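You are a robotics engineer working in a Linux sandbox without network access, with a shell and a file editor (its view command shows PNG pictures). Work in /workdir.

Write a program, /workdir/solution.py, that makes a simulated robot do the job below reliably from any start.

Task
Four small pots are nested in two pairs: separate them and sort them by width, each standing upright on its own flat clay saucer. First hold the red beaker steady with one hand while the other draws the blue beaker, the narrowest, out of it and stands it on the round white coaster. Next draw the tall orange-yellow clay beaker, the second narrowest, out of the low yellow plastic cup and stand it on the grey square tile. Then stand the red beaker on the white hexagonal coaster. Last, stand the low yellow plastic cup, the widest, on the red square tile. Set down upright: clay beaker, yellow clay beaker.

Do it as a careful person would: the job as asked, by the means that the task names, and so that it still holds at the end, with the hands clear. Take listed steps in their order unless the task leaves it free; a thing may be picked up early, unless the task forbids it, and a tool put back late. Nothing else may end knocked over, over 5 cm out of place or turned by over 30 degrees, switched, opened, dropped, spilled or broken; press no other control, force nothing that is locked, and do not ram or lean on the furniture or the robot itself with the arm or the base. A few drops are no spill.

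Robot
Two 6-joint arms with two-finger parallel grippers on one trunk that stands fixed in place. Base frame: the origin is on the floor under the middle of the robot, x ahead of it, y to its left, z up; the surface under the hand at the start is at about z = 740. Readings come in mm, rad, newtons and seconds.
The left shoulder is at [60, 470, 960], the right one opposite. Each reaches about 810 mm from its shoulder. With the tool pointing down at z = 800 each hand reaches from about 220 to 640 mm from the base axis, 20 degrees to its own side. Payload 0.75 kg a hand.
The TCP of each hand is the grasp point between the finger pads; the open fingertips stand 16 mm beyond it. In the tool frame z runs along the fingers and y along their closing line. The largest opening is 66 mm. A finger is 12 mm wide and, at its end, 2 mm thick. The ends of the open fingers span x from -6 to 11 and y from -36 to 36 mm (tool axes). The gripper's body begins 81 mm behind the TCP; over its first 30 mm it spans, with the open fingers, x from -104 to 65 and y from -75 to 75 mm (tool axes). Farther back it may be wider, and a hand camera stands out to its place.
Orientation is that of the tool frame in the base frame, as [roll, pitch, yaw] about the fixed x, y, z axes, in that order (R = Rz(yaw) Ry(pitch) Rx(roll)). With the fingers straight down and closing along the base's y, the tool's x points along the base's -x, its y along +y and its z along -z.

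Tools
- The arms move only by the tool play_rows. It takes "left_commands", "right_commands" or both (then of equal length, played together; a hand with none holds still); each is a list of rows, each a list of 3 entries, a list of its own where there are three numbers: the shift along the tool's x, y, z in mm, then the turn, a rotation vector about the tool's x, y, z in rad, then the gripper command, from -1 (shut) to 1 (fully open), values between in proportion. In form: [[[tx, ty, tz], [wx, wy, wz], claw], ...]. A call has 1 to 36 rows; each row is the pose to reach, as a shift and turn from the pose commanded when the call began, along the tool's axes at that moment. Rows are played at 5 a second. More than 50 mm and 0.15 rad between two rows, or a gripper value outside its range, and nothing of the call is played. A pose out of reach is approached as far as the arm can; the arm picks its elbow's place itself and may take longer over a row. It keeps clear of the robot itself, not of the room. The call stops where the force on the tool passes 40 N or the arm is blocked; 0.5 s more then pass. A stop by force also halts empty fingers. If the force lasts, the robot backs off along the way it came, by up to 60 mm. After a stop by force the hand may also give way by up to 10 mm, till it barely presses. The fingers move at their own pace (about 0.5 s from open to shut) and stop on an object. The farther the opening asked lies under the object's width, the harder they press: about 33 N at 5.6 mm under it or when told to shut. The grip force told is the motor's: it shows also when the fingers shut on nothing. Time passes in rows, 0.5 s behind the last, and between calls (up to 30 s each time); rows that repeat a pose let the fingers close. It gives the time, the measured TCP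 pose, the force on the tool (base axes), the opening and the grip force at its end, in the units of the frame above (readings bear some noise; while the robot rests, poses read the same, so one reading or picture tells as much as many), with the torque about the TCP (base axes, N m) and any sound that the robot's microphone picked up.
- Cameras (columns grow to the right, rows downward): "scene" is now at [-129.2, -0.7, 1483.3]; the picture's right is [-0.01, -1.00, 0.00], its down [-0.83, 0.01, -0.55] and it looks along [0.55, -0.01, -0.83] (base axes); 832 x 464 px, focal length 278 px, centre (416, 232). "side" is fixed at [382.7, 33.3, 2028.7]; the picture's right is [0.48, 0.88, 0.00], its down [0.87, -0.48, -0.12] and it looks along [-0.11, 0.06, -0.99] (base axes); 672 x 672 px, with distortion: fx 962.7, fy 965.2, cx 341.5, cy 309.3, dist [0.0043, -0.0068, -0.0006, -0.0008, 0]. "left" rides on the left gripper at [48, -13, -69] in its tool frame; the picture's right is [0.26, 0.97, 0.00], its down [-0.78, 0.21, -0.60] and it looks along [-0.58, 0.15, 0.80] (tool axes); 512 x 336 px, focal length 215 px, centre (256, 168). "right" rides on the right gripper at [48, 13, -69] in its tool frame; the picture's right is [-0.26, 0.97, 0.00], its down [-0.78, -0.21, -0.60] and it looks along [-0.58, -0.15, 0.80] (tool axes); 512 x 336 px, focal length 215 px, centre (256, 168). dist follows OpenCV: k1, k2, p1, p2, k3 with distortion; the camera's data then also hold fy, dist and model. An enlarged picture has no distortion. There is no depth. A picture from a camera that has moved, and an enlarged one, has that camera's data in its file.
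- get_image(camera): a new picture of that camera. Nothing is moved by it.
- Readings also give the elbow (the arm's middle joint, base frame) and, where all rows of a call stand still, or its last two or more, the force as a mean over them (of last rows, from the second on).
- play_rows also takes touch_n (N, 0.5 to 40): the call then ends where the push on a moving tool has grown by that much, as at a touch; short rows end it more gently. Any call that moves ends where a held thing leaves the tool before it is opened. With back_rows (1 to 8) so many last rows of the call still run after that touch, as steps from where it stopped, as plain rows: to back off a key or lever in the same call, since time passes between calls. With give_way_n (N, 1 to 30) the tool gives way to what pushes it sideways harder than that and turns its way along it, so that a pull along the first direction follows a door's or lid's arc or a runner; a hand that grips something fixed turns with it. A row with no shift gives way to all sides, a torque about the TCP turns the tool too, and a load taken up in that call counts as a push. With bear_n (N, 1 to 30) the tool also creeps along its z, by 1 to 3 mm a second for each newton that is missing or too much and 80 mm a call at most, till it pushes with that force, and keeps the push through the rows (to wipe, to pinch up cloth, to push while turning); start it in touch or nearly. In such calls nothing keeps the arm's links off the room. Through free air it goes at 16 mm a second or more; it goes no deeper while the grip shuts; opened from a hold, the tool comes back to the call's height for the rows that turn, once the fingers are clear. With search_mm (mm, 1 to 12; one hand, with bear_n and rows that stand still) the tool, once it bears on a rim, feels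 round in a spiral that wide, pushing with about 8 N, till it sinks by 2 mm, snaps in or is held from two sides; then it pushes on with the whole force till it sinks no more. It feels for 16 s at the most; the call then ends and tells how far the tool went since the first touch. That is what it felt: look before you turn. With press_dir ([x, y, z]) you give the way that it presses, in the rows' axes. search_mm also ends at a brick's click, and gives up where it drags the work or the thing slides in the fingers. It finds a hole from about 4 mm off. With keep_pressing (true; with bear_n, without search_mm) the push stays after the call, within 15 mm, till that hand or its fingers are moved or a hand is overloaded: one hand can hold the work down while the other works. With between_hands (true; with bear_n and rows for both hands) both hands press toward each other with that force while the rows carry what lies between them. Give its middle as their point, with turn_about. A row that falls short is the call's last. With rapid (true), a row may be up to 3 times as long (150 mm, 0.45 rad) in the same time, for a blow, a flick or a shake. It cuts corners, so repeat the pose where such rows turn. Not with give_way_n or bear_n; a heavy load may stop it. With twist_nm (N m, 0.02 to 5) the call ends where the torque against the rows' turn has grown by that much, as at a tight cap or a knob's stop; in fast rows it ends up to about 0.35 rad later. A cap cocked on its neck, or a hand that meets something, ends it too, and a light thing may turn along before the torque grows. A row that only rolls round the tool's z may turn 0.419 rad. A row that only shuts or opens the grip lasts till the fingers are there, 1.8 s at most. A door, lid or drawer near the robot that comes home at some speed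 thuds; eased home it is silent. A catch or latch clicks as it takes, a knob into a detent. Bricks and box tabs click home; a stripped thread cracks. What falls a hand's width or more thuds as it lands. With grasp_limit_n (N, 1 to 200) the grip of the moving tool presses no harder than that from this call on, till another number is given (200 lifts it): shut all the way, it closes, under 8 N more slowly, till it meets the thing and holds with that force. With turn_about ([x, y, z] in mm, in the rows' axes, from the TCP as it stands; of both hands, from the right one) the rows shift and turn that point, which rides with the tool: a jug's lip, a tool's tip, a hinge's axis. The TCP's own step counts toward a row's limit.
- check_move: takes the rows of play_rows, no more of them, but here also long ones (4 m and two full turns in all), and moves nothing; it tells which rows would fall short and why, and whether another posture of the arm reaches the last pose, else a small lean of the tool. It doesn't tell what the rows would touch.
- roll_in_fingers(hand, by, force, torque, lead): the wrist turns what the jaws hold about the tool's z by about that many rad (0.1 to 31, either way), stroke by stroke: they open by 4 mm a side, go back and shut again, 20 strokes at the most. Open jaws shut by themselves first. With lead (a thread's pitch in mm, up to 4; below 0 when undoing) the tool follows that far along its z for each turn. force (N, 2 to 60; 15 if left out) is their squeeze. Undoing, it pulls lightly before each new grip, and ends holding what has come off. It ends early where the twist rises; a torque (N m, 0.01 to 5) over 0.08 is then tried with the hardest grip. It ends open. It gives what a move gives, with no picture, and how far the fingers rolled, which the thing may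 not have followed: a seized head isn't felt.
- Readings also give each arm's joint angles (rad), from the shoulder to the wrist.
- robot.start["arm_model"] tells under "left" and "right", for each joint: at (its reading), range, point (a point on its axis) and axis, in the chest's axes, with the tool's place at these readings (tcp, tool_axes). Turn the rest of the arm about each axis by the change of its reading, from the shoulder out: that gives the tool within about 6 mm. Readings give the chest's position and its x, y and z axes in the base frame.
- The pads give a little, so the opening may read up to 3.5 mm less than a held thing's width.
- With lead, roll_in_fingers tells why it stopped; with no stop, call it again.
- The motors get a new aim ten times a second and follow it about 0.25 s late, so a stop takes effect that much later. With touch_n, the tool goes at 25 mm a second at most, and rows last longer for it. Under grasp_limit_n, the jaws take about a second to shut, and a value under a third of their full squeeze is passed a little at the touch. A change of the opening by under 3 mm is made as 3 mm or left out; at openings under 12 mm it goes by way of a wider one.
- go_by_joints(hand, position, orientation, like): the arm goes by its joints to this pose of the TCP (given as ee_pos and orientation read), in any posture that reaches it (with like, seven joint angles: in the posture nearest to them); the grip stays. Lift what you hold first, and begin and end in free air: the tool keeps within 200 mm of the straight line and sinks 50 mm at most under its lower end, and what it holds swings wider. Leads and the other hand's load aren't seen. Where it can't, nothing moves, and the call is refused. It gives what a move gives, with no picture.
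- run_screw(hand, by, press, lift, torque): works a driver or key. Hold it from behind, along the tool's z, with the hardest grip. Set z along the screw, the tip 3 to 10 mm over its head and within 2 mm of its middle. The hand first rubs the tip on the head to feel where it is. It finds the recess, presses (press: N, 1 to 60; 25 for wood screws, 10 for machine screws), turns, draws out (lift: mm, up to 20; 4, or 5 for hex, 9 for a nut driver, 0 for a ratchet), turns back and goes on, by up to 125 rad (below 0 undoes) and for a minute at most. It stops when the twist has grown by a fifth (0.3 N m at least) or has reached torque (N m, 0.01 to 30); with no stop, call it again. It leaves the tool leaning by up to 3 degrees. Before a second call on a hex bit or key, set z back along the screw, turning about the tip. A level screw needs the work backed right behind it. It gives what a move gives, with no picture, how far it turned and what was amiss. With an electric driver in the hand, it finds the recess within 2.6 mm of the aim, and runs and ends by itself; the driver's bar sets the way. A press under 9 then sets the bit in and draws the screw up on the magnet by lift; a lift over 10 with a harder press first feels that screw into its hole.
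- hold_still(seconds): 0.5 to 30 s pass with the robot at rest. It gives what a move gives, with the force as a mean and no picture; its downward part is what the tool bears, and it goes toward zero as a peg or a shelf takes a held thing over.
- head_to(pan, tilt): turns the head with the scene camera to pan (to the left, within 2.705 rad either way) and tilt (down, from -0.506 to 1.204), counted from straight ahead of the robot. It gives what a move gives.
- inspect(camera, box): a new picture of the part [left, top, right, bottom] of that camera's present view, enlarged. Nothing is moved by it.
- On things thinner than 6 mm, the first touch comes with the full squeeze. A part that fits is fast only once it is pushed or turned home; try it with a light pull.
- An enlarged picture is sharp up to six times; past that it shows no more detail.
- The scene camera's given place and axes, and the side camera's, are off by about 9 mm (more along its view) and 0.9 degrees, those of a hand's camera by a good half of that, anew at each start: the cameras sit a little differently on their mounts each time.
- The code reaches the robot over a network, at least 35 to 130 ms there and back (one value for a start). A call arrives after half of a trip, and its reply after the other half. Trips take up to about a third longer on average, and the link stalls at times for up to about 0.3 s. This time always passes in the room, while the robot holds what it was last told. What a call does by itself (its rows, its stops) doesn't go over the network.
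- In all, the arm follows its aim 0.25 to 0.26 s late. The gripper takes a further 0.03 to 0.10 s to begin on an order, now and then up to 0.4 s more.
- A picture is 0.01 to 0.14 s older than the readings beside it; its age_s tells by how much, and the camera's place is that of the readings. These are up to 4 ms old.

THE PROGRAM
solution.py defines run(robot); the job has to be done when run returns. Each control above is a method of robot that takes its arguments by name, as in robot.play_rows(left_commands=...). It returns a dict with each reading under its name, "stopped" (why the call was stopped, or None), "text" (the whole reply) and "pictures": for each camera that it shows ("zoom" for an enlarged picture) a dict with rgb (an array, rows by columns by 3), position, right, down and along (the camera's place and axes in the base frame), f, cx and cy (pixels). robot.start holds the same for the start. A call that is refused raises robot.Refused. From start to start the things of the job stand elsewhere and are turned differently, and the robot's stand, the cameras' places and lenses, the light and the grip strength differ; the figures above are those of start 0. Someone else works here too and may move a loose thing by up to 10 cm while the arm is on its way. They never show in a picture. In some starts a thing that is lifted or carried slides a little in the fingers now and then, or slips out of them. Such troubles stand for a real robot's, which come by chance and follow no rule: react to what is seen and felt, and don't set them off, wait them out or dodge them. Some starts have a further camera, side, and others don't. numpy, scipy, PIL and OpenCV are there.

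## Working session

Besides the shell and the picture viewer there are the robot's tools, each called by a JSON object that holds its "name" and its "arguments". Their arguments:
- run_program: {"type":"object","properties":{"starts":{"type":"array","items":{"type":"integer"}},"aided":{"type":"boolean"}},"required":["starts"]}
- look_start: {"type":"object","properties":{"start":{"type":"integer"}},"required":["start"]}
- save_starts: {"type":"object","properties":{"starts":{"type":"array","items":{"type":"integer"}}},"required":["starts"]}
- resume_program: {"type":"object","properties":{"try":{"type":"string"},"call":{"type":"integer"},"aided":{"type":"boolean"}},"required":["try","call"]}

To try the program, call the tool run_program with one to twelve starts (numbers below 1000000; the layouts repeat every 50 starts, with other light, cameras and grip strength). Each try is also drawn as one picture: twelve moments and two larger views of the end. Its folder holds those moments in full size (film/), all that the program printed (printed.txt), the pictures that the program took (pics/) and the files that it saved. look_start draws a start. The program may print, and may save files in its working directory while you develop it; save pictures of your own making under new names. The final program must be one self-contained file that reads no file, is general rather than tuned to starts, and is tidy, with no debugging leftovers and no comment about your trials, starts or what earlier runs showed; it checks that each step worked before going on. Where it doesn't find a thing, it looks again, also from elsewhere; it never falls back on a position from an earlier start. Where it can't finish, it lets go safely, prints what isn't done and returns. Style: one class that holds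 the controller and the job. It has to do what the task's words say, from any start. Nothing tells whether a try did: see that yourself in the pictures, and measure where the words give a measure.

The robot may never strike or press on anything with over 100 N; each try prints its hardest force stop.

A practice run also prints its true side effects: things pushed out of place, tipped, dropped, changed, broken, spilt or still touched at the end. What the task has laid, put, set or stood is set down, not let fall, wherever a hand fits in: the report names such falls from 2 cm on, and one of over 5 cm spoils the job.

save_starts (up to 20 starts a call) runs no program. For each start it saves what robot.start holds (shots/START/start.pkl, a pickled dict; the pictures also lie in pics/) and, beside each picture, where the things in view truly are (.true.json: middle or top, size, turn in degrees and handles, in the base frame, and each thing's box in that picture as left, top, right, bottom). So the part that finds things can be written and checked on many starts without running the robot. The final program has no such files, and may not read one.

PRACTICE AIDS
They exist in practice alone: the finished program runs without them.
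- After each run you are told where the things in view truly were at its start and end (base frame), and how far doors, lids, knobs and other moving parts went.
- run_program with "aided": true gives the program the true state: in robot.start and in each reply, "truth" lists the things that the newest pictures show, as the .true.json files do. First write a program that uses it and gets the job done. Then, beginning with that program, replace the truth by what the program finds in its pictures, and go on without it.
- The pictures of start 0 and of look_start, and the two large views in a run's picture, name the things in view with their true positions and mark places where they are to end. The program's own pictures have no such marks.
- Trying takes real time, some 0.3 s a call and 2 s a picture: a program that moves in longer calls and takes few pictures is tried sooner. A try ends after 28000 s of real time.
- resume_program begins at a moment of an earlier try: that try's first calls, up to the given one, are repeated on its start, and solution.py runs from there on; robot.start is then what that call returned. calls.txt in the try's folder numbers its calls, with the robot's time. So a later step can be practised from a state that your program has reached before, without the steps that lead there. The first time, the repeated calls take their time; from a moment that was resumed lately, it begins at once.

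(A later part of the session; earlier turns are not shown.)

{"name": "run_program", "arguments": {"starts": [1001,1002,1003,1007,1008,1013,1016,1021,1023,1026,1027,1029], "aided": true}}

```text
start 1001: the program ran to its end; ended at 340 s after 242 calls; force stops 0; side effects: none; picture: runs/025_start1001/film.png
truly, at the start (base frame, mm): red clay beaker middle [369.0, 190.0, 767.0], turned -90.0 degrees; blue clay beaker middle [370.0, 190.0, 781.0], turned -90.0 degrees; round clay coaster middle [519.0, 280.0, 743.0], turned -113.0 degrees; yellow clay beaker middle [370.0, -10.0, 775.0], turned -90.0 degrees; damp clay tile middle [450.0, -170.0, 743.0], turned -152.0 degrees; hexagonal clay coaster middle [412.0, 82.0, 743.0], turned -76.0 degrees; yellow slip cup middle [370.0, -10.0, 756.0], turned -90.0 degrees; red clay ornament middle [516.0, 30.0, 743.0], turned 48.0 degrees; dry clay vase middle [605.0, 30.0, 780.0], turned -90.0 degrees; lump of soft clay middle [620.0, -215.0, 766.0]; wheel speed dial middle [645.0, 330.0, 794.0], turned to 0.0 degrees (shut 0.0, open 120.0); canvas board middle [645.0, -220.0, 746.0], turned -90.0 degrees; ware board middle [645.0, 105.0, 744.0], turned -90.0 degrees; damp clay cup middle [690.0, 185.0, 774.0], turned -90.0 degrees; unpainted clay star middle [698.0, 24.0, 752.0], turned -90.0 degrees; clay roller middle [705.0, -220.0, 765.0], turned -90.0 degrees
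truly, at the end (base frame, mm): red clay beaker middle [412.0, 83.0, 773.0], turned -100.0 degrees; blue clay beaker middle [522.0, 279.0, 782.0], turned -4.0 degrees; round clay coaster middle [519.0, 280.0, 743.0], turned -113.0 degrees; yellow clay beaker middle [449.0, -170.0, 778.0], turned -109.0 degrees; damp clay tile middle [450.0, -170.0, 743.0], turned -152.0 degrees; hexagonal clay coaster middle [412.0, 82.0, 743.0], turned -76.0 degrees; yellow slip cup middle [519.0, 33.0, 763.0], turned -139.0 degrees; red clay ornament middle [516.0, 30.0, 743.0], turned 48.0 degrees; kitchen scale tare button middle [584.0, 485.0, 759.0], slid to -0.0 (shut 0.0, open 2.0); wheel speed dial middle [645.0, 330.0, 794.0], turned to 0.0 degrees (shut 0.0, open 120.0); sanding sponge middle [643.0, -577.0, 753.0]; lump of soft clay middle [620.0, -215.0, 766.0]; kitchen scale middle [670.0, 540.0, 749.0], turned -90.0 degrees; canvas board middle [645.0, -220.0, 746.0], turned -90.0 degrees
truly, parts that move: wheel speed dial turns from 0 (shut) to 120 (open) degrees: 0 at the start, 0 to 0 on the way, 0 at the end; kitchen scale tare button slides from 0 (shut) to 2 (open) mm: -0 at the start, -0 to -0 on the way, -0 at the end; wheel head turns from 0 (shut) to 180 (open) degrees: 0 at the start, 0 to 0 on the way, 0 at the end; top drawer slides from 0 (shut) to 304 (open) mm: 0 at the start, 0 to 0 on the way, 0 at the end

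start 1002: the program ran to its end; ended at 334 s after 240 calls; force stops 0; side effects: none; picture: runs/025_start1002/film.png
truly, at the start (base frame, mm): red clay beaker middle [369.0, 90.0, 767.0], turned -90.0 degrees; blue clay beaker middle [370.0, 90.0, 781.0], turned -90.0 degrees; round clay coaster middle [447.0, 228.0, 743.0], turned 39.0 degrees; yellow clay beaker middle [370.0, -110.0, 775.0], turned -90.0 degrees; damp clay tile middle [380.0, -214.0, 743.0], turned 159.0 degrees; hexagonal clay coaster middle [455.0, 36.0, 743.0], turned 69.0 degrees; yellow slip cup middle [370.0, -110.0, 756.0], turned -90.0 degrees; red clay ornament middle [506.0, -105.0, 743.0], turned -171.0 degrees; dry clay vase middle [605.0, -70.0, 780.0], turned -90.0 degrees; wheel speed dial middle [645.0, 230.0, 794.0], turned to 0.0 degrees (shut 0.0, open 120.0); ware board middle [645.0, 5.0, 744.0], turned -90.0 degrees; lump of soft clay middle [620.0, -315.0, 766.0]; damp clay cup middle [690.0, 85.0, 774.0], turned -90.0 degrees; damp clay bowl middle [692.0, 0.0, 762.0], turned -90.0 degrees; canvas board middle [645.0, -320.0, 746.0], turned -90.0 degrees
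truly, at the end (base frame, mm): red clay beaker middle [454.0, 36.0, 773.0], turned -71.0 degrees; blue clay beaker middle [446.0, 227.0, 782.0], turned -101.0 degrees; round clay coaster middle [447.0, 228.0, 743.0], turned 39.0 degrees; yellow clay beaker middle [379.0, -215.0, 778.0], turned -97.0 degrees; damp clay tile middle [380.0, -214.0, 743.0], turned 159.0 degrees; hexagonal clay coaster middle [455.0, 36.0, 743.0], turned 69.0 degrees; yellow slip cup middle [508.0, -105.0, 763.0], turned -79.0 degrees; red clay ornament middle [506.0, -105.0, 743.0], turned -171.0 degrees; kitchen scale tare button middle [584.0, 385.0, 759.0], slid to -0.0 (shut 0.0, open 2.0); lump of soft clay middle [620.0, -315.0, 766.0]; kitchen scale middle [670.0, 440.0, 749.0], turned -90.0 degrees; canvas board middle [645.0, -320.0, 746.0], turned -90.0 degrees; wheel speed dial middle [645.0, 230.0, 794.0], turned to 0.0 degrees (shut 0.0, open 120.0)
truly, parts that move: wheel speed dial turns from 0 (shut) to 120 (open) degrees: 0 at the start, 0 to 0 on the way, 0 at the end; kitchen scale tare button slides from 0 (shut) to 2 (open) mm: -0 at the start, -0 to -0 on the way, -0 at the end; wheel head turns from 0 (shut) to 180 (open) degrees: 0 at the start, 0 to 0 on the way, 0 at the end; top drawer slides from 0 (shut) to 304 (open) mm: 0 at the start, 0 to 0 on the way, 0 at the end
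the red beaker is no longer where it was

start 1003: the program ran to its end; ended at 312 s after 225 calls; force stops 0; side effects: none; picture: runs/025_start1003/film.png
truly, at the start (base frame, mm): red clay beaker middle [319.0, 140.0, 767.0], turned -90.0 degrees; blue clay beaker middle [320.0, 140.0, 781.0], turned -90.0 degrees; round clay coaster middle [431.0, 159.0, 743.0], turned -73.0 degrees; yellow clay beaker middle [320.0, -60.0, 775.0], turned -90.0 degrees; damp clay tile middle [438.0, -262.0, 743.0], turned -132.0 degrees; hexagonal clay coaster middle [462.0, 56.0, 743.0], turned -95.0 degrees; yellow slip cup middle [320.0, -60.0, 756.0], turned -90.0 degrees; red clay ornament middle [342.0, 60.0, 743.0], turned 174.0 degrees; dry clay vase middle [555.0, -20.0, 780.0], turned -90.0 degrees; wheel speed dial middle [595.0, 280.0, 794.0], turned to 0.0 degrees (shut 0.0, open 120.0); ware board middle [595.0, 55.0, 744.0], turned -90.0 degrees; damp clay cup middle [640.0, 135.0, 774.0], turned -90.0 degrees
truly, at the end (base frame, mm): red clay beaker middle [460.0, 54.0, 773.0], turned -90.0 degrees; blue clay beaker middle [432.0, 157.0, 782.0], turned -69.0 degrees; round clay coaster middle [431.0, 159.0, 743.0], turned -73.0 degrees; yellow clay beaker middle [436.0, -262.0, 778.0], turned -100.0 degrees; damp clay tile middle [438.0, -262.0, 743.0], turned -132.0 degrees; hexagonal clay coaster middle [462.0, 56.0, 743.0], turned -95.0 degrees; yellow slip cup middle [342.0, 62.0, 763.0], turned -100.0 degrees; red clay ornament middle [342.0, 60.0, 743.0], turned 174.0 degrees; kitchen scale tare button middle [534.0, 435.0, 759.0], slid to -0.0 (shut 0.0, open 2.0); lump of soft clay middle [570.0, -265.0, 766.0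]; wheel speed dial middle [595.0, 280.0, 794.0], turned to 0.0 degrees (shut 0.0, open 120.0); kitchen scale middle [620.0, 490.0, 749.0], turned -90.0 degrees; canvas board middle [595.0, -270.0, 746.0], turned -90.0 degrees; sanding sponge middle [593.0, -627.0, 753.0]; clay roller middle [655.0, -270.0, 765.0], turned -90.0 degrees; wheel head middle [700.0, 280.0, 838.0], turned to 0.0 degrees (shut 0.0, open 180.0)
truly, parts that move: wheel speed dial turns from 0 (shut) to 120 (open) degrees: 0 at the start, 0 to 0 on the way, 0 at the end; kitchen scale tare button slides from 0 (shut) to 2 (open) mm: -0 at the start, -0 to -0 on the way, -0 at the end; wheel head turns from 0 (shut) to 180 (open) degrees: 0 at the start, 0 to 0 on the way, 0 at the end; top drawer slides from 0 (shut) to 304 (open) mm: 0 at the start, 0 to 0 on the way, 0 at the end

start 1007: the program ran to its end; ended at 377 s after 258 calls; force stops 0; side effects: none; picture: runs/025_start1007/film.png
truly, at the start (base frame, mm): red clay beaker middle [369.0, 90.0, 767.0], turned -90.0 degrees; blue clay beaker middle [370.0, 89.0, 781.0], turned -90.0 degrees; round clay coaster middle [517.0, 265.0, 743.0], turned -158.0 degrees; yellow clay beaker middle [370.0, -110.0, 775.0], turned -90.0 degrees; damp clay tile middle [542.0, -158.0, 743.0], turned -168.0 degrees; hexagonal clay coaster middle [377.0, -16.0, 743.0], turned 175.0 degrees; yellow slip cup middle [370.0, -110.0, 756.0], turned -90.0 degrees; red clay ornament middle [479.0, 60.0, 743.0], turned -78.0 degrees; wheel speed dial middle [645.0, 230.0, 794.0], turned to 0.0 degrees (shut 0.0, open 120.0); kitchen scale tare button middle [584.0, 385.0, 759.0], slid to -0.0 (shut 0.0, open 2.0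); damp clay cup middle [690.0, 85.0, 774.0], turned -90.0 degrees; wheel head middle [750.0, 230.0, 838.0], turned to 0.0 degrees (shut 0.0, open 180.0); dry clay vase middle [605.0, -70.0, 780.0], turned -90.0 degrees; mini pottery wheel middle [720.0, 230.0, 787.0], turned -90.0 degrees; ware board middle [645.0, 5.0, 744.0], turned -90.0 degrees
truly, at the end (base frame, mm): red clay beaker middle [377.0, -14.0, 773.0], turned -110.0 degrees; blue clay beaker middle [517.0, 264.0, 782.0], turned -90.0 degrees; round clay coaster middle [517.0, 265.0, 743.0], turned -158.0 degrees; yellow clay beaker middle [542.0, -159.0, 778.0], turned -89.0 degrees; damp clay tile middle [542.0, -158.0, 743.0], turned -168.0 degrees; hexagonal clay coaster middle [377.0, -16.0, 743.0], turned 175.0 degrees; yellow slip cup middle [476.0, 57.0, 763.0], turned -110.0 degrees; red clay ornament middle [479.0, 60.0, 743.0], turned -78.0 degrees; kitchen scale tare button middle [584.0, 385.0, 759.0], slid to -0.0 (shut 0.0, open 2.0); lump of soft clay middle [620.0, -316.0, 766.0]; kitchen scale middle [670.0, 440.0, 749.0], turned -90.0 degrees; wheel speed dial middle [645.0, 230.0, 794.0], turned to 0.0 degrees (shut 0.0, open 120.0); canvas board middle [645.0, -320.0, 746.0], turned -90.0 degrees
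truly, parts that move: wheel speed dial turns from 0 (shut) to 120 (open) degrees: 0 at the start, 0 to 0 on the way, 0 at the end; kitchen scale tare button slides from 0 (shut) to 2 (open) mm: -0 at the start, -0 to -0 on the way, -0 at the end; wheel head turns from 0 (shut) to 180 (open) degrees: 0 at the start, 0 to 0 on the way, 0 at the end; top drawer slides from 0 (shut) to 304 (open) mm: 0 at the start, 0 to 0 on the way, 0 at the end
the red beaker is no longer where it was

start 1008: the program ran to its end; ended at 321 s after 230 calls; force stops 0; side effects: none; picture: runs/025_start1008/film.png
truly, at the start (base frame, mm): red clay beaker middle [369.0, 190.0, 767.0], turned -90.0 degrees; blue clay beaker middle [370.0, 190.0, 781.0], turned -90.0 degrees; round clay coaster middle [478.0, 382.0, 743.0], turned -108.0 degrees; yellow clay beaker middle [370.0, -10.0, 775.0], turned -90.0 degrees; damp clay tile middle [423.0, -192.0, 743.0], turned 69.0 degrees; hexagonal clay coaster middle [476.0, 284.0, 743.0], turned 172.0 degrees; yellow slip cup middle [370.0, -10.0, 756.0], turned -90.0 degrees; red clay ornament middle [431.0, 74.0, 743.0], turned 21.0 degrees; dry clay vase middle [605.0, 30.0, 780.0], turned -90.0 degrees; wheel speed dial middle [645.0, 330.0, 794.0], turned to 0.0 degrees (shut 0.0, open 120.0); lump of soft clay middle [620.0, -215.0, 766.0]; kitchen scale tare button middle [584.0, 485.0, 759.0], slid to -0.0 (shut 0.0, open 2.0); ware board middle [645.0, 105.0, 744.0], turned -90.0 degrees; canvas board middle [645.0, -220.0, 746.0], turned -90.0 degrees; unpainted clay star middle [698.0, 24.0, 752.0], turned -90.0 degrees; damp clay cup middle [690.0, 185.0, 774.0], turned -90.0 degrees
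truly, at the end (base frame, mm): red clay beaker middle [475.0, 283.0, 773.0], turned -89.0 degrees; blue clay beaker middle [480.0, 381.0, 782.0], turned -9.0 degrees; round clay coaster middle [478.0, 382.0, 743.0], turned -108.0 degrees; yellow clay beaker middle [424.0, -190.0, 778.0], turned -110.0 degrees; damp clay tile middle [423.0, -192.0, 743.0], turned 69.0 degrees; hexagonal clay coaster middle [476.0, 284.0, 743.0], turned 172.0 degrees; yellow slip cup middle [433.0, 71.0, 763.0], turned -81.0 degrees; red clay ornament middle [431.0, 74.0, 743.0], turned 21.0 degrees; kitchen scale tare button middle [584.0, 485.0, 759.0], slid to -0.0 (shut 0.0, open 2.0); wheel speed dial middle [645.0, 330.0, 794.0], turned to 0.0 degrees (shut 0.0, open 120.0); kitchen scale middle [670.0, 540.0, 749.0], turned -90.0 degrees; sanding sponge middle [643.0, -577.0, 753.0]; lump of soft clay middle [620.0, -215.0, 766.0]; wheel head middle [750.0, 330.0, 838.0], turned to 0.0 degrees (shut 0.0, open 180.0)
truly, parts that move: wheel speed dial turns from 0 (shut) to 120 (open) degrees: 0 at the start, 0 to 0 on the way, 0 at the end; kitchen scale tare button slides from 0 (shut) to 2 (open) mm: -0 at the start, -0 to -0 on the way, -0 at the end; wheel head turns from 0 (shut) to 180 (open) degrees: 0 at the start, 0 to 0 on the way, 0 at the end; top drawer slides from 0 (shut) to 304 (open) mm: 0 at the start, 0 to 0 on the way, 0 at the end

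start 1013: the program ran to its end; ended at 319 s after 230 calls; force stops 0; side effects: none; picture: runs/025_start1013/film.png
truly, at the start (base frame, mm): red clay beaker middle [369.0, 190.0, 767.0], turned -90.0 degrees; blue clay beaker middle [370.0, 189.0, 781.0], turned -90.0 degrees; round clay coaster middle [541.0, 376.0, 743.0], turned 84.0 degrees; yellow clay beaker middle [370.0, -10.0, 775.0], turned -90.0 degrees; damp clay tile middle [367.0, -164.0, 743.0], turned -69.0 degrees; hexagonal clay coaster middle [514.0, 137.0, 743.0], turned -94.0 degrees; yellow slip cup middle [370.0, -10.0, 756.0], turned -90.0 degrees; red clay ornament middle [462.0, 10.0, 743.0], turned -159.0 degrees; dry clay vase middle [605.0, 30.0, 780.0], turned -90.0 degrees
truly, at the end (base frame, mm): red clay beaker middle [513.0, 137.0, 773.0], turned -90.0 degrees; blue clay beaker middle [541.0, 376.0, 782.0], turned -10.0 degrees; round clay coaster middle [541.0, 376.0, 743.0], turned 84.0 degrees; yellow clay beaker middle [368.0, -163.0, 778.0], turned -100.0 degrees; damp clay tile middle [367.0, -164.0, 743.0], turned -69.0 degrees; hexagonal clay coaster middle [514.0, 137.0, 743.0], turned -94.0 degrees; yellow slip cup middle [464.0, 12.0, 763.0], turned -120.0 degrees; red clay ornament middle [462.0, 10.0, 743.0], turned -159.0 degrees; kitchen scale tare button middle [584.0, 485.0, 759.0], slid to -0.0 (shut 0.0, open 2.0); wheel speed dial middle [645.0, 330.0, 794.0], turned to 0.0 degrees (shut 0.0, open 120.0); sanding sponge middle [642.0, -578.0, 753.0]; lump of soft clay middle [620.0, -216.0, 766.0]; kitchen scale middle [670.0, 540.0, 749.0], turned -90.0 degrees
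truly, parts that move: kitchen scale tare button slides from 0 (shut) to 2 (open) mm: -0 at the start, -0 to -0 on the way, -0 at the end; wheel speed dial turns from 0 (shut) to 120 (open) degrees: 0 at the start, 0 to 0 on the way, 0 at the end; wheel head turns from 0 (shut) to 180 (open) degrees: 0 at the start, 0 to 0 on the way, 0 at the end; top drawer slides from 0 (shut) to 304 (open) mm: 0 at the start, 0 to 0 on the way, 0 at the end

start 1016: the program ran to its end; ended at 351 s after 239 calls; force stops 0; side effects: none; picture: runs/025_start1016/film.png
truly, at the start (base frame, mm): red clay beaker middle [369.0, 90.0, 767.0], turned -90.0 degrees; blue clay beaker middle [370.0, 89.0, 781.0], turned -90.0 degrees; round clay coaster middle [369.0, 255.0, 743.0], turned -58.0 degrees; yellow clay beaker middle [370.0, -110.0, 775.0], turned -90.0 degrees; damp clay tile middle [417.0, -218.0, 743.0], turned -18.0 degrees; hexagonal clay coaster middle [478.0, 56.0, 743.0], turned -18.0 degrees; yellow slip cup middle [370.0, -110.0, 756.0], turned -90.0 degrees; red clay ornament middle [488.0, -69.0, 743.0], turned -12.0 degrees; dry clay vase middle [605.0, -70.0, 780.0], turned -90.0 degrees; lump of soft clay middle [620.0, -316.0, 766.0]; canvas board middle [645.0, -320.0, 746.0], turned -90.0 degrees; ware board middle [645.0, 5.0, 744.0], turned -90.0 degrees; unpainted clay star middle [698.0, -76.0, 752.0], turned -90.0 degrees; clay roller middle [705.0, -320.0, 765.0], turned -90.0 degrees; damp clay bowl middle [692.0, 0.0, 762.0], turned -90.0 degrees
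truly, at the end (base frame, mm): red clay beaker middle [478.0, 56.0, 773.0], turned -90.0 degrees; blue clay beaker middle [369.0, 255.0, 782.0], turned -111.0 degrees; round clay coaster middle [369.0, 255.0, 743.0], turned -58.0 degrees; yellow clay beaker middle [417.0, -218.0, 778.0], turned -110.0 degrees; damp clay tile middle [417.0, -218.0, 743.0], turned -18.0 degrees; hexagonal clay coaster middle [478.0, 56.0, 743.0], turned -18.0 degrees; yellow slip cup middle [491.0, -70.0, 763.0], turned -81.0 degrees; red clay ornament middle [488.0, -69.0, 743.0], turned -12.0 degrees; kitchen scale tare button middle [584.0, 385.0, 759.0], slid to -0.0 (shut 0.0, open 2.0); lump of soft clay middle [620.0, -316.0, 766.0]; canvas board middle [645.0, -320.0, 746.0], turned -90.0 degrees; kitchen scale middle [670.0, 440.0, 749.0], turned -90.0 degrees; wheel speed dial middle [645.0, 230.0, 794.0], turned to 0.0 degrees (shut 0.0, open 120.0)
truly, parts that move: wheel speed dial turns from 0 (shut) to 120 (open) degrees: 0 at the start, 0 to 0 on the way, 0 at the end; kitchen scale tare button slides from 0 (shut) to 2 (open) mm: -0 at the start, -0 to -0 on the way, -0 at the end; wheel head turns from 0 (shut) to 180 (open) degrees: 0 at the start, 0 to 0 on the way, 0 at the end; top drawer slides from 0 (shut) to 304 (open) mm: 0 at the start, 0 to 0 on the way, 0 at the end

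start 1021: the program ran to its end; ended at 322 s after 235 calls; force stops 0; side effects: none; picture: runs/025_start1021/film.png
truly, at the start (base frame, mm): red clay beaker middle [269.0, 140.0, 767.0], turned -90.0 degrees; blue clay beaker middle [270.0, 139.0, 781.0], turned -90.0 degrees; round clay coaster middle [336.0, 325.0, 743.0], turned -158.0 degrees; yellow clay beaker middle [270.0, -60.0, 775.0], turned -90.0 degrees; damp clay tile middle [395.0, -104.0, 743.0], turned -8.0 degrees; hexagonal clay coaster middle [398.0, 202.0, 743.0], turned -39.0 degrees; yellow slip cup middle [270.0, -60.0, 756.0], turned -90.0 degrees; red clay ornament middle [416.0, -8.0, 743.0], turned 24.0 degrees; dry clay vase middle [505.0, -20.0, 780.0], turned -90.0 degrees; ware board middle [545.0, 55.0, 744.0], turned -90.0 degrees; lump of soft clay middle [520.0, -266.0, 766.0]; unpainted clay star middle [598.0, -26.0, 752.0], turned -90.0 degrees; damp clay bowl middle [592.0, 50.0, 762.0], turned -90.0 degrees; canvas board middle [545.0, -270.0, 746.0], turned -90.0 degrees; wheel speed dial middle [545.0, 280.0, 794.0], turned to 0.0 degrees (shut 0.0, open 120.0); damp clay cup middle [590.0, 135.0, 774.0], turned -90.0 degrees
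truly, at the end (base frame, mm): red clay beaker middle [396.0, 201.0, 773.0], turned -80.0 degrees; blue clay beaker middle [336.0, 325.0, 782.0], turned -100.0 degrees; round clay coaster middle [336.0, 325.0, 743.0], turned -158.0 degrees; yellow clay beaker middle [393.0, -103.0, 778.0], turned -111.0 degrees; damp clay tile middle [395.0, -104.0, 743.0], turned -8.0 degrees; hexagonal clay coaster middle [398.0, 202.0, 743.0], turned -39.0 degrees; yellow slip cup middle [417.0, -9.0, 763.0], turned -10.0 degrees; red clay ornament middle [416.0, -8.0, 743.0], turned 24.0 degrees; kitchen scale tare button middle [484.0, 435.0, 759.0], slid to -0.0 (shut 0.0, open 2.0); wheel speed dial middle [545.0, 280.0, 794.0], turned to 0.0 degrees (shut 0.0, open 120.0); lump of soft clay middle [520.0, -266.0, 766.0]; kitchen scale middle [570.0, 490.0, 749.0], turned -90.0 degrees; canvas board middle [545.0, -270.0, 746.0], turned -90.0 degrees; sanding sponge middle [542.0, -628.0, 753.0]; wheel head middle [650.0, 280.0, 838.0], turned to 0.0 degrees (shut 0.0, open 180.0); clay roller middle [605.0, -270.0, 765.0], turned -90.0 degrees
truly, parts that move: wheel speed dial turns from 0 (shut) to 120 (open) degrees: 0 at the start, 0 to 0 on the way, 0 at the end; kitchen scale tare button slides from 0 (shut) to 2 (open) mm: -0 at the start, -0 to -0 on the way, -0 at the end; wheel head turns from 0 (shut) to 180 (open) degrees: 0 at the start, 0 to 0 on the way, 0 at the end

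start 1023: the program ran to its end; ended at 318 s after 224 calls; force stops 0; side effects: none; picture: runs/025_start1023/film.png
truly, at the start (base frame, mm): red clay beaker middle [319.0, 140.0, 767.0], turned -90.0 degrees; blue clay beaker middle [320.0, 140.0, 781.0], turned -90.0 degrees; round clay coaster middle [399.0, 239.0, 743.0], turned 64.0 degrees; yellow clay beaker middle [320.0, -60.0, 775.0], turned -90.0 degrees; damp clay tile middle [374.0, -247.0, 743.0], turned 165.0 degrees; hexagonal clay coaster middle [466.0, 72.0, 743.0], turned -4.0 degrees; yellow slip cup middle [320.0, -60.0, 756.0], turned -90.0 degrees; red clay ornament middle [490.0, -111.0, 743.0], turned -63.0 degrees; dry clay vase middle [555.0, -20.0, 780.0], turned -90.0 degrees; wheel speed dial middle [595.0, 280.0, 794.0], turned to 0.0 degrees (shut 0.0, open 120.0)
truly, at the end (base frame, mm): red clay beaker middle [465.0, 73.0, 773.0], turned -91.0 degrees; blue clay beaker middle [399.0, 238.0, 782.0], turned -110.0 degrees; round clay coaster middle [399.0, 239.0, 743.0], turned 64.0 degrees; yellow clay beaker middle [374.0, -248.0, 778.0], turned -100.0 degrees; damp clay tile middle [374.0, -247.0, 743.0], turned 165.0 degrees; hexagonal clay coaster middle [466.0, 72.0, 743.0], turned -4.0 degrees; yellow slip cup middle [493.0, -111.0, 763.0], turned -100.0 degrees; red clay ornament middle [490.0, -111.0, 743.0], turned -63.0 degrees; kitchen scale tare button middle [534.0, 435.0, 759.0], slid to -0.0 (shut 0.0, open 2.0); wheel speed dial middle [595.0, 280.0, 794.0], turned to 0.0 degrees (shut 0.0, open 120.0); lump of soft clay middle [570.0, -265.0, 766.0]; kitchen scale middle [620.0, 490.0, 749.0], turned -90.0 degrees; canvas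 board middle [595.0, -270.0, 746.0], turned -90.0 degrees; sanding sponge middle [593.0, -627.0, 753.0]; wheel head middle [700.0, 280.0, 838.0], turned to 0.0 degrees (shut 0.0, open 180.0); mini pottery wheel middle [670.0, 280.0, 787.0], turned -90.0 degrees
truly, parts that move: wheel speed dial turns from 0 (shut) to 120 (open) degrees: 0 at the start, 0 to 0 on the way, 0 at the end; kitchen scale tare button slides from 0 (shut) to 2 (open) mm: -0 at the start, -0 to -0 on the way, -0 at the end; wheel head turns from 0 (shut) to 180 (open) degrees: 0 at the start, 0 to 0 on the way, 0 at the end; top drawer slides from 0 (shut) to 304 (open) mm: 0 at the start, 0 to 0 on the way, 0 at the end

start 1026: the program ran to its end; ended at 341 s after 248 calls; force stops 0; side effects: none; picture: runs/025_start1026/film.png
truly, at the start (base frame, mm): red clay beaker middle [319.0, 140.0, 767.0], turned -90.0 degrees; blue clay beaker middle [320.0, 139.0, 781.0], turned -90.0 degrees; round clay coaster middle [455.0, 330.0, 743.0], turned 122.0 degrees; yellow clay beaker middle [320.0, -60.0, 775.0], turned -90.0 degrees; damp clay tile middle [418.0, -207.0, 743.0], turned 57.0 degrees; hexagonal clay coaster middle [406.0, 164.0, 743.0], turned -96.0 degrees; yellow slip cup middle [320.0, -60.0, 756.0], turned -90.0 degrees; red clay ornament middle [464.0, -49.0, 743.0], turned -36.0 degrees; dry clay vase middle [555.0, -20.0, 780.0], turned -90.0 degrees
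truly, at the end (base frame, mm): red clay beaker middle [405.0, 164.0, 773.0], turned -70.0 degrees; blue clay beaker middle [454.0, 331.0, 782.0], turned -79.0 degrees; round clay coaster middle [455.0, 330.0, 743.0], turned 122.0 degrees; yellow clay beaker middle [419.0, -207.0, 778.0], turned -119.0 degrees; damp clay tile middle [418.0, -207.0, 743.0], turned 57.0 degrees; hexagonal clay coaster middle [406.0, 164.0, 743.0], turned -96.0 degrees; yellow slip cup middle [466.0, -48.0, 763.0], turned -100.0 degrees; red clay ornament middle [464.0, -49.0, 743.0], turned -36.0 degrees; kitchen scale tare button middle [534.0, 435.0, 759.0], slid to -0.0 (shut 0.0, open 2.0); wheel speed dial middle [595.0, 280.0, 794.0], turned to 0.0 degrees (shut 0.0, open 120.0); lump of soft clay middle [570.0, -266.0, 766.0]; kitchen scale middle [620.0, 490.0, 749.0], turned -90.0 degrees; canvas board middle [595.0, -270.0, 746.0], turned -90.0 degrees; sanding sponge middle [592.0, -628.0, 753.0]; clay roller middle [655.0, -270.0, 765.0], turned -90.0 degrees; wheel head middle [700.0, 280.0, 838.0], turned to 0.0 degrees (shut 0.0, open 180.0)
truly, parts that move: wheel speed dial turns from 0 (shut) to 120 (open) degrees: 0 at the start, 0 to 0 on the way, 0 at the end; wheel head turns from 0 (shut) to 180 (open) degrees: 0 at the start, 0 to 0 on the way, 0 at the end; kitchen scale tare button slides from 0 (shut) to 2 (open) mm: -0 at the start, -0 to -0 on the way, -0 at the end; top drawer slides from 0 (shut) to 304 (open) mm: 0 at the start, 0 to 0 on the way, 0 at the end

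start 1027: the program ran to its end; ended at 388 s after 286 calls; force stops 0; side effects: none; picture: runs/025_start1027/film.png
truly, at the start (base frame, mm): red clay beaker middle [319.0, 140.0, 767.0], turned -90.0 degrees; blue clay beaker middle [320.0, 139.0, 781.0], turned -90.0 degrees; round clay coaster middle [285.0, 253.0, 743.0], turned -63.0 degrees; yellow clay beaker middle [320.0, -60.0, 775.0], turned -90.0 degrees; damp clay tile middle [290.0, -161.0, 743.0], turned 12.0 degrees; hexagonal clay coaster middle [434.0, 159.0, 743.0], turned -169.0 degrees; yellow slip cup middle [320.0, -60.0, 756.0], turned -90.0 degrees; red clay ornament middle [396.0, -12.0, 743.0], turned -174.0 degrees; wheel speed dial middle [595.0, 280.0, 794.0], turned to 0.0 degrees (shut 0.0, open 120.0); dry clay vase middle [555.0, -20.0, 780.0], turned -90.0 degrees; wheel head middle [700.0, 280.0, 838.0], turned to 0.0 degrees (shut 0.0, open 180.0); damp clay cup middle [640.0, 135.0, 774.0], turned -90.0 degrees; kitchen scale tare button middle [534.0, 435.0, 759.0], slid to -0.0 (shut 0.0, open 2.0); mini pottery wheel middle [670.0, 280.0, 787.0], turned -90.0 degrees; ware board middle [595.0, 55.0, 744.0], turned -90.0 degrees; lump of soft clay middle [570.0, -266.0, 766.0]
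truly, at the end (base frame, mm): red clay beaker middle [433.0, 158.0, 773.0], turned -59.0 degrees; blue clay beaker middle [292.0, 247.0, 782.0], turned -134.0 degrees; round clay coaster middle [291.0, 247.0, 743.0], turned -64.0 degrees; yellow clay beaker middle [288.0, -162.0, 778.0], turned -100.0 degrees; damp clay tile middle [290.0, -161.0, 743.0], turned 12.0 degrees; hexagonal clay coaster middle [434.0, 159.0, 743.0], turned -169.0 degrees; yellow slip cup middle [400.0, -15.0, 763.0], turned -80.0 degrees; red clay ornament middle [396.0, -12.0, 743.0], turned -174.0 degrees; kitchen scale tare button middle [534.0, 435.0, 759.0], slid to -0.0 (shut 0.0, open 2.0); wheel speed dial middle [595.0, 280.0, 794.0], turned to 0.0 degrees (shut 0.0, open 120.0); lump of soft clay middle [570.0, -266.0, 766.0]; kitchen scale middle [620.0, 490.0, 749.0], turned -90.0 degrees; canvas board middle [595.0, -270.0, 746.0], turned -90.0 degrees; sanding sponge middle [592.0, -628.0, 753.0]; wheel head middle [700.0, 280.0, 838.0], turned to 0.0 degrees (shut 0.0, open 180.0); clay roller middle [655.0, -270.0, 765.0], turned -90.0 degrees
truly, parts that move: wheel speed dial turns from 0 (shut) to 120 (open) degrees: 0 at the start, 0 to 0 on the way, 0 at the end; wheel head turns from 0 (shut) to 180 (open) degrees: 0 at the start, 0 to 0 on the way, 0 at the end; kitchen scale tare button slides from 0 (shut) to 2 (open) mm: -0 at the start, -0 to -0 on the way, -0 at the end; top drawer slides from 0 (shut) to 304 (open) mm: 0 at the start, 0 to 0 on the way, 0 at the end
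the red beaker is no longer where it was

start 1029: the program ran to its end; ended at 322 s after 234 calls; force stops 0; side effects: none; picture: runs/025_start1029/film.png
truly, at the start (base frame, mm): red clay beaker middle [269.0, 140.0, 767.0], turned -90.0 degrees; blue clay beaker middle [270.0, 139.0, 781.0], turned -90.0 degrees; round clay coaster middle [447.0, 316.0, 743.0], turned -12.0 degrees; yellow clay beaker middle [270.0, -60.0, 775.0], turned -90.0 degrees; damp clay tile middle [344.0, -246.0, 743.0], turned 28.0 degrees; hexagonal clay coaster middle [380.0, 155.0, 743.0], turned -151.0 degrees; yellow slip cup middle [270.0, -60.0, 756.0], turned -90.0 degrees; red clay ornament middle [400.0, 38.0, 743.0], turned -10.0 degrees; dry clay vase middle [505.0, -20.0, 780.0], turned -90.0 degrees; wheel speed dial middle [545.0, 280.0, 794.0], turned to 0.0 degrees (shut 0.0, open 120.0); ware board middle [545.0, 55.0, 744.0], turned -90.0 degrees; unpainted clay star middle [598.0, -26.0, 752.0], turned -90.0 degrees; kitchen scale tare button middle [484.0, 435.0, 759.0], slid to -0.0 (shut 0.0, open 2.0); lump of soft clay middle [520.0, -266.0, 766.0]; wheel head middle [650.0, 280.0, 838.0], turned to 0.0 degrees (shut 0.0, open 180.0); damp clay bowl middle [592.0, 50.0, 762.0], turned -90.0 degrees
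truly, at the end (base frame, mm): red clay beaker middle [378.0, 159.0, 773.0], turned -70.0 degrees; blue clay beaker middle [445.0, 315.0, 782.0], turned -70.0 degrees; round clay coaster middle [447.0, 316.0, 743.0], turned -12.0 degrees; yellow clay beaker middle [345.0, -243.0, 778.0], turned -100.0 degrees; damp clay tile middle [344.0, -246.0, 743.0], turned 28.0 degrees; hexagonal clay coaster middle [380.0, 155.0, 743.0], turned -151.0 degrees; yellow slip cup middle [401.0, 38.0, 763.0], turned -130.0 degrees; red clay ornament middle [400.0, 38.0, 743.0], turned -10.0 degrees; kitchen scale tare button middle [484.0, 435.0, 759.0], slid to -0.0 (shut 0.0, open 2.0); wheel speed dial middle [545.0, 280.0, 794.0], turned to 0.0 degrees (shut 0.0, open 120.0); lump of soft clay middle [520.0, -266.0, 766.0]; kitchen scale middle [570.0, 490.0, 749.0], turned -90.0 degrees; canvas board middle [545.0, -270.0, 746.0], turned -90.0 degrees; sanding sponge middle [542.0, -628.0, 753.0]; clay roller middle [605.0, -270.0, 765.0], turned -90.0 degrees; wheel head middle [650.0, 280.0, 838.0], turned to 0.0 degrees (shut 0.0, open 180.0)
truly, parts that move: wheel speed dial turns from 0 (shut) to 120 (open) degrees: 0 at the start, 0 to 0 on the way, 0 at the end; kitchen scale tare button slides from 0 (shut) to 2 (open) mm: -0 at the start, -0 to -0 on the way, -0 at the end; wheel head turns from 0 (shut) to 180 (open) degrees: 0 at the start, 0 to 0 on the way, 0 at the end
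```

```bash
cd /workdir && ls && cat mk.sh && python3 summ.py 025 | head -150
```

```text
bias.py
blur.py
cases
cast.pkl
cast.py
devtail.py
ed.py
edit1.py
edit10.py
edit11.py
edit12.py
edit13.py
edit14.py
edit15.py
edit16.py
edit17.py
edit18.py
edit19.py
edit2.py
edit20.py
edit21.py
edit3.py
edit4.py
edit5.py
edit6.py
edit7.py
edit8.py
edit9.py
exp1.py
fit.py
geo.py
kin.py
lag.py
mk.sh
mont.py
pics
reg.py
regs.pkl
replay.py
replayx.py
runs
scenecal.pkl
shots
slides.py
slips.py
solution.py
sorter.py
sorter_014.py
sorter_023.py
sorter_v0.py
sorter_v1.py
sorter_v2.py
sorter_v3.py
start0
summ.py
sx.py
t1.py
t10.py
t11.py
t12.py
t13.py
t14.py
t15.py
t16.py
t17.py
t18.py
t19.py
t2.py
t20.py
t21.py
t22.py
t23.py
t24.py
t25.py
t26.py
t27.py
t28.py
t29.py
t3.py
t30.py
t31.py
t32.py
t33.py
t34.py
t35.pkl
t35.py
t4.py
t5.py
t6.py
t7.py
t8.py
t9.py
tl.py
v
#!/bin/sh
cd /workdir; cat sorter.py devtail.py | sed "s/^FAULT = ''/FAULT = '$1'/" > solution.py; python3 -c "import solution; print('built', repr(solution.FAULT))"
025_start1001 242 off 3 1 1 4 nomatch 4 sup [0.82 0.84] settle6 2
025_start1002 240 off 1 1 1 2 nomatch 2 sup [0.76 0.8 ] settle6 0
      147:red moved [-24. -57.   0.]
      [150 224s] PRINT the red beaker is no longer where it was
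025_start1003 225 off 2 2 3 2 nomatch 7 sup [0.24 0.76] settle6 1
025_start1007 258 off 1 1 2 4 nomatch 6 sup [0.87 0.88] settle6 3
      159:red moved [75. 54.  0.]
      [161 247s] PRINT the red beaker is no longer where it was
025_start1008 230 off 2 2 1 4 nomatch 4 sup [0.74 0.85] settle6 0
025_start1013 230 off 0 1 1 3 nomatch 3 sup [0.77 0.87] settle6 1
025_start1016 239 off 0 0 0 3 nomatch 8 sup [0.8  0.85] settle6 1
025_start1021 235 off 0 2 2 1 nomatch 6 sup [0.85 0.87] settle6 0
025_start1023 224 off 1 1 1 3 nomatch 2 sup [0.81 0.88] settle6 2
025_start1026 248 off 1 1 1 2 nomatch 3 sup [0.81 0.82] settle6 0
025_start1027 286 off 1 2 1 5 nomatch 1 sup [0.7  0.74] settle6 0
      145:red moved [39. 92.  0.]
      169:round moved [ 7. -7.  0.]
      [148 223s] PRINT the red beaker is no longer where it was
025_start1029 234 off 2 3 4 1 nomatch 9 sup [0.7  0.72] settle6 1
```

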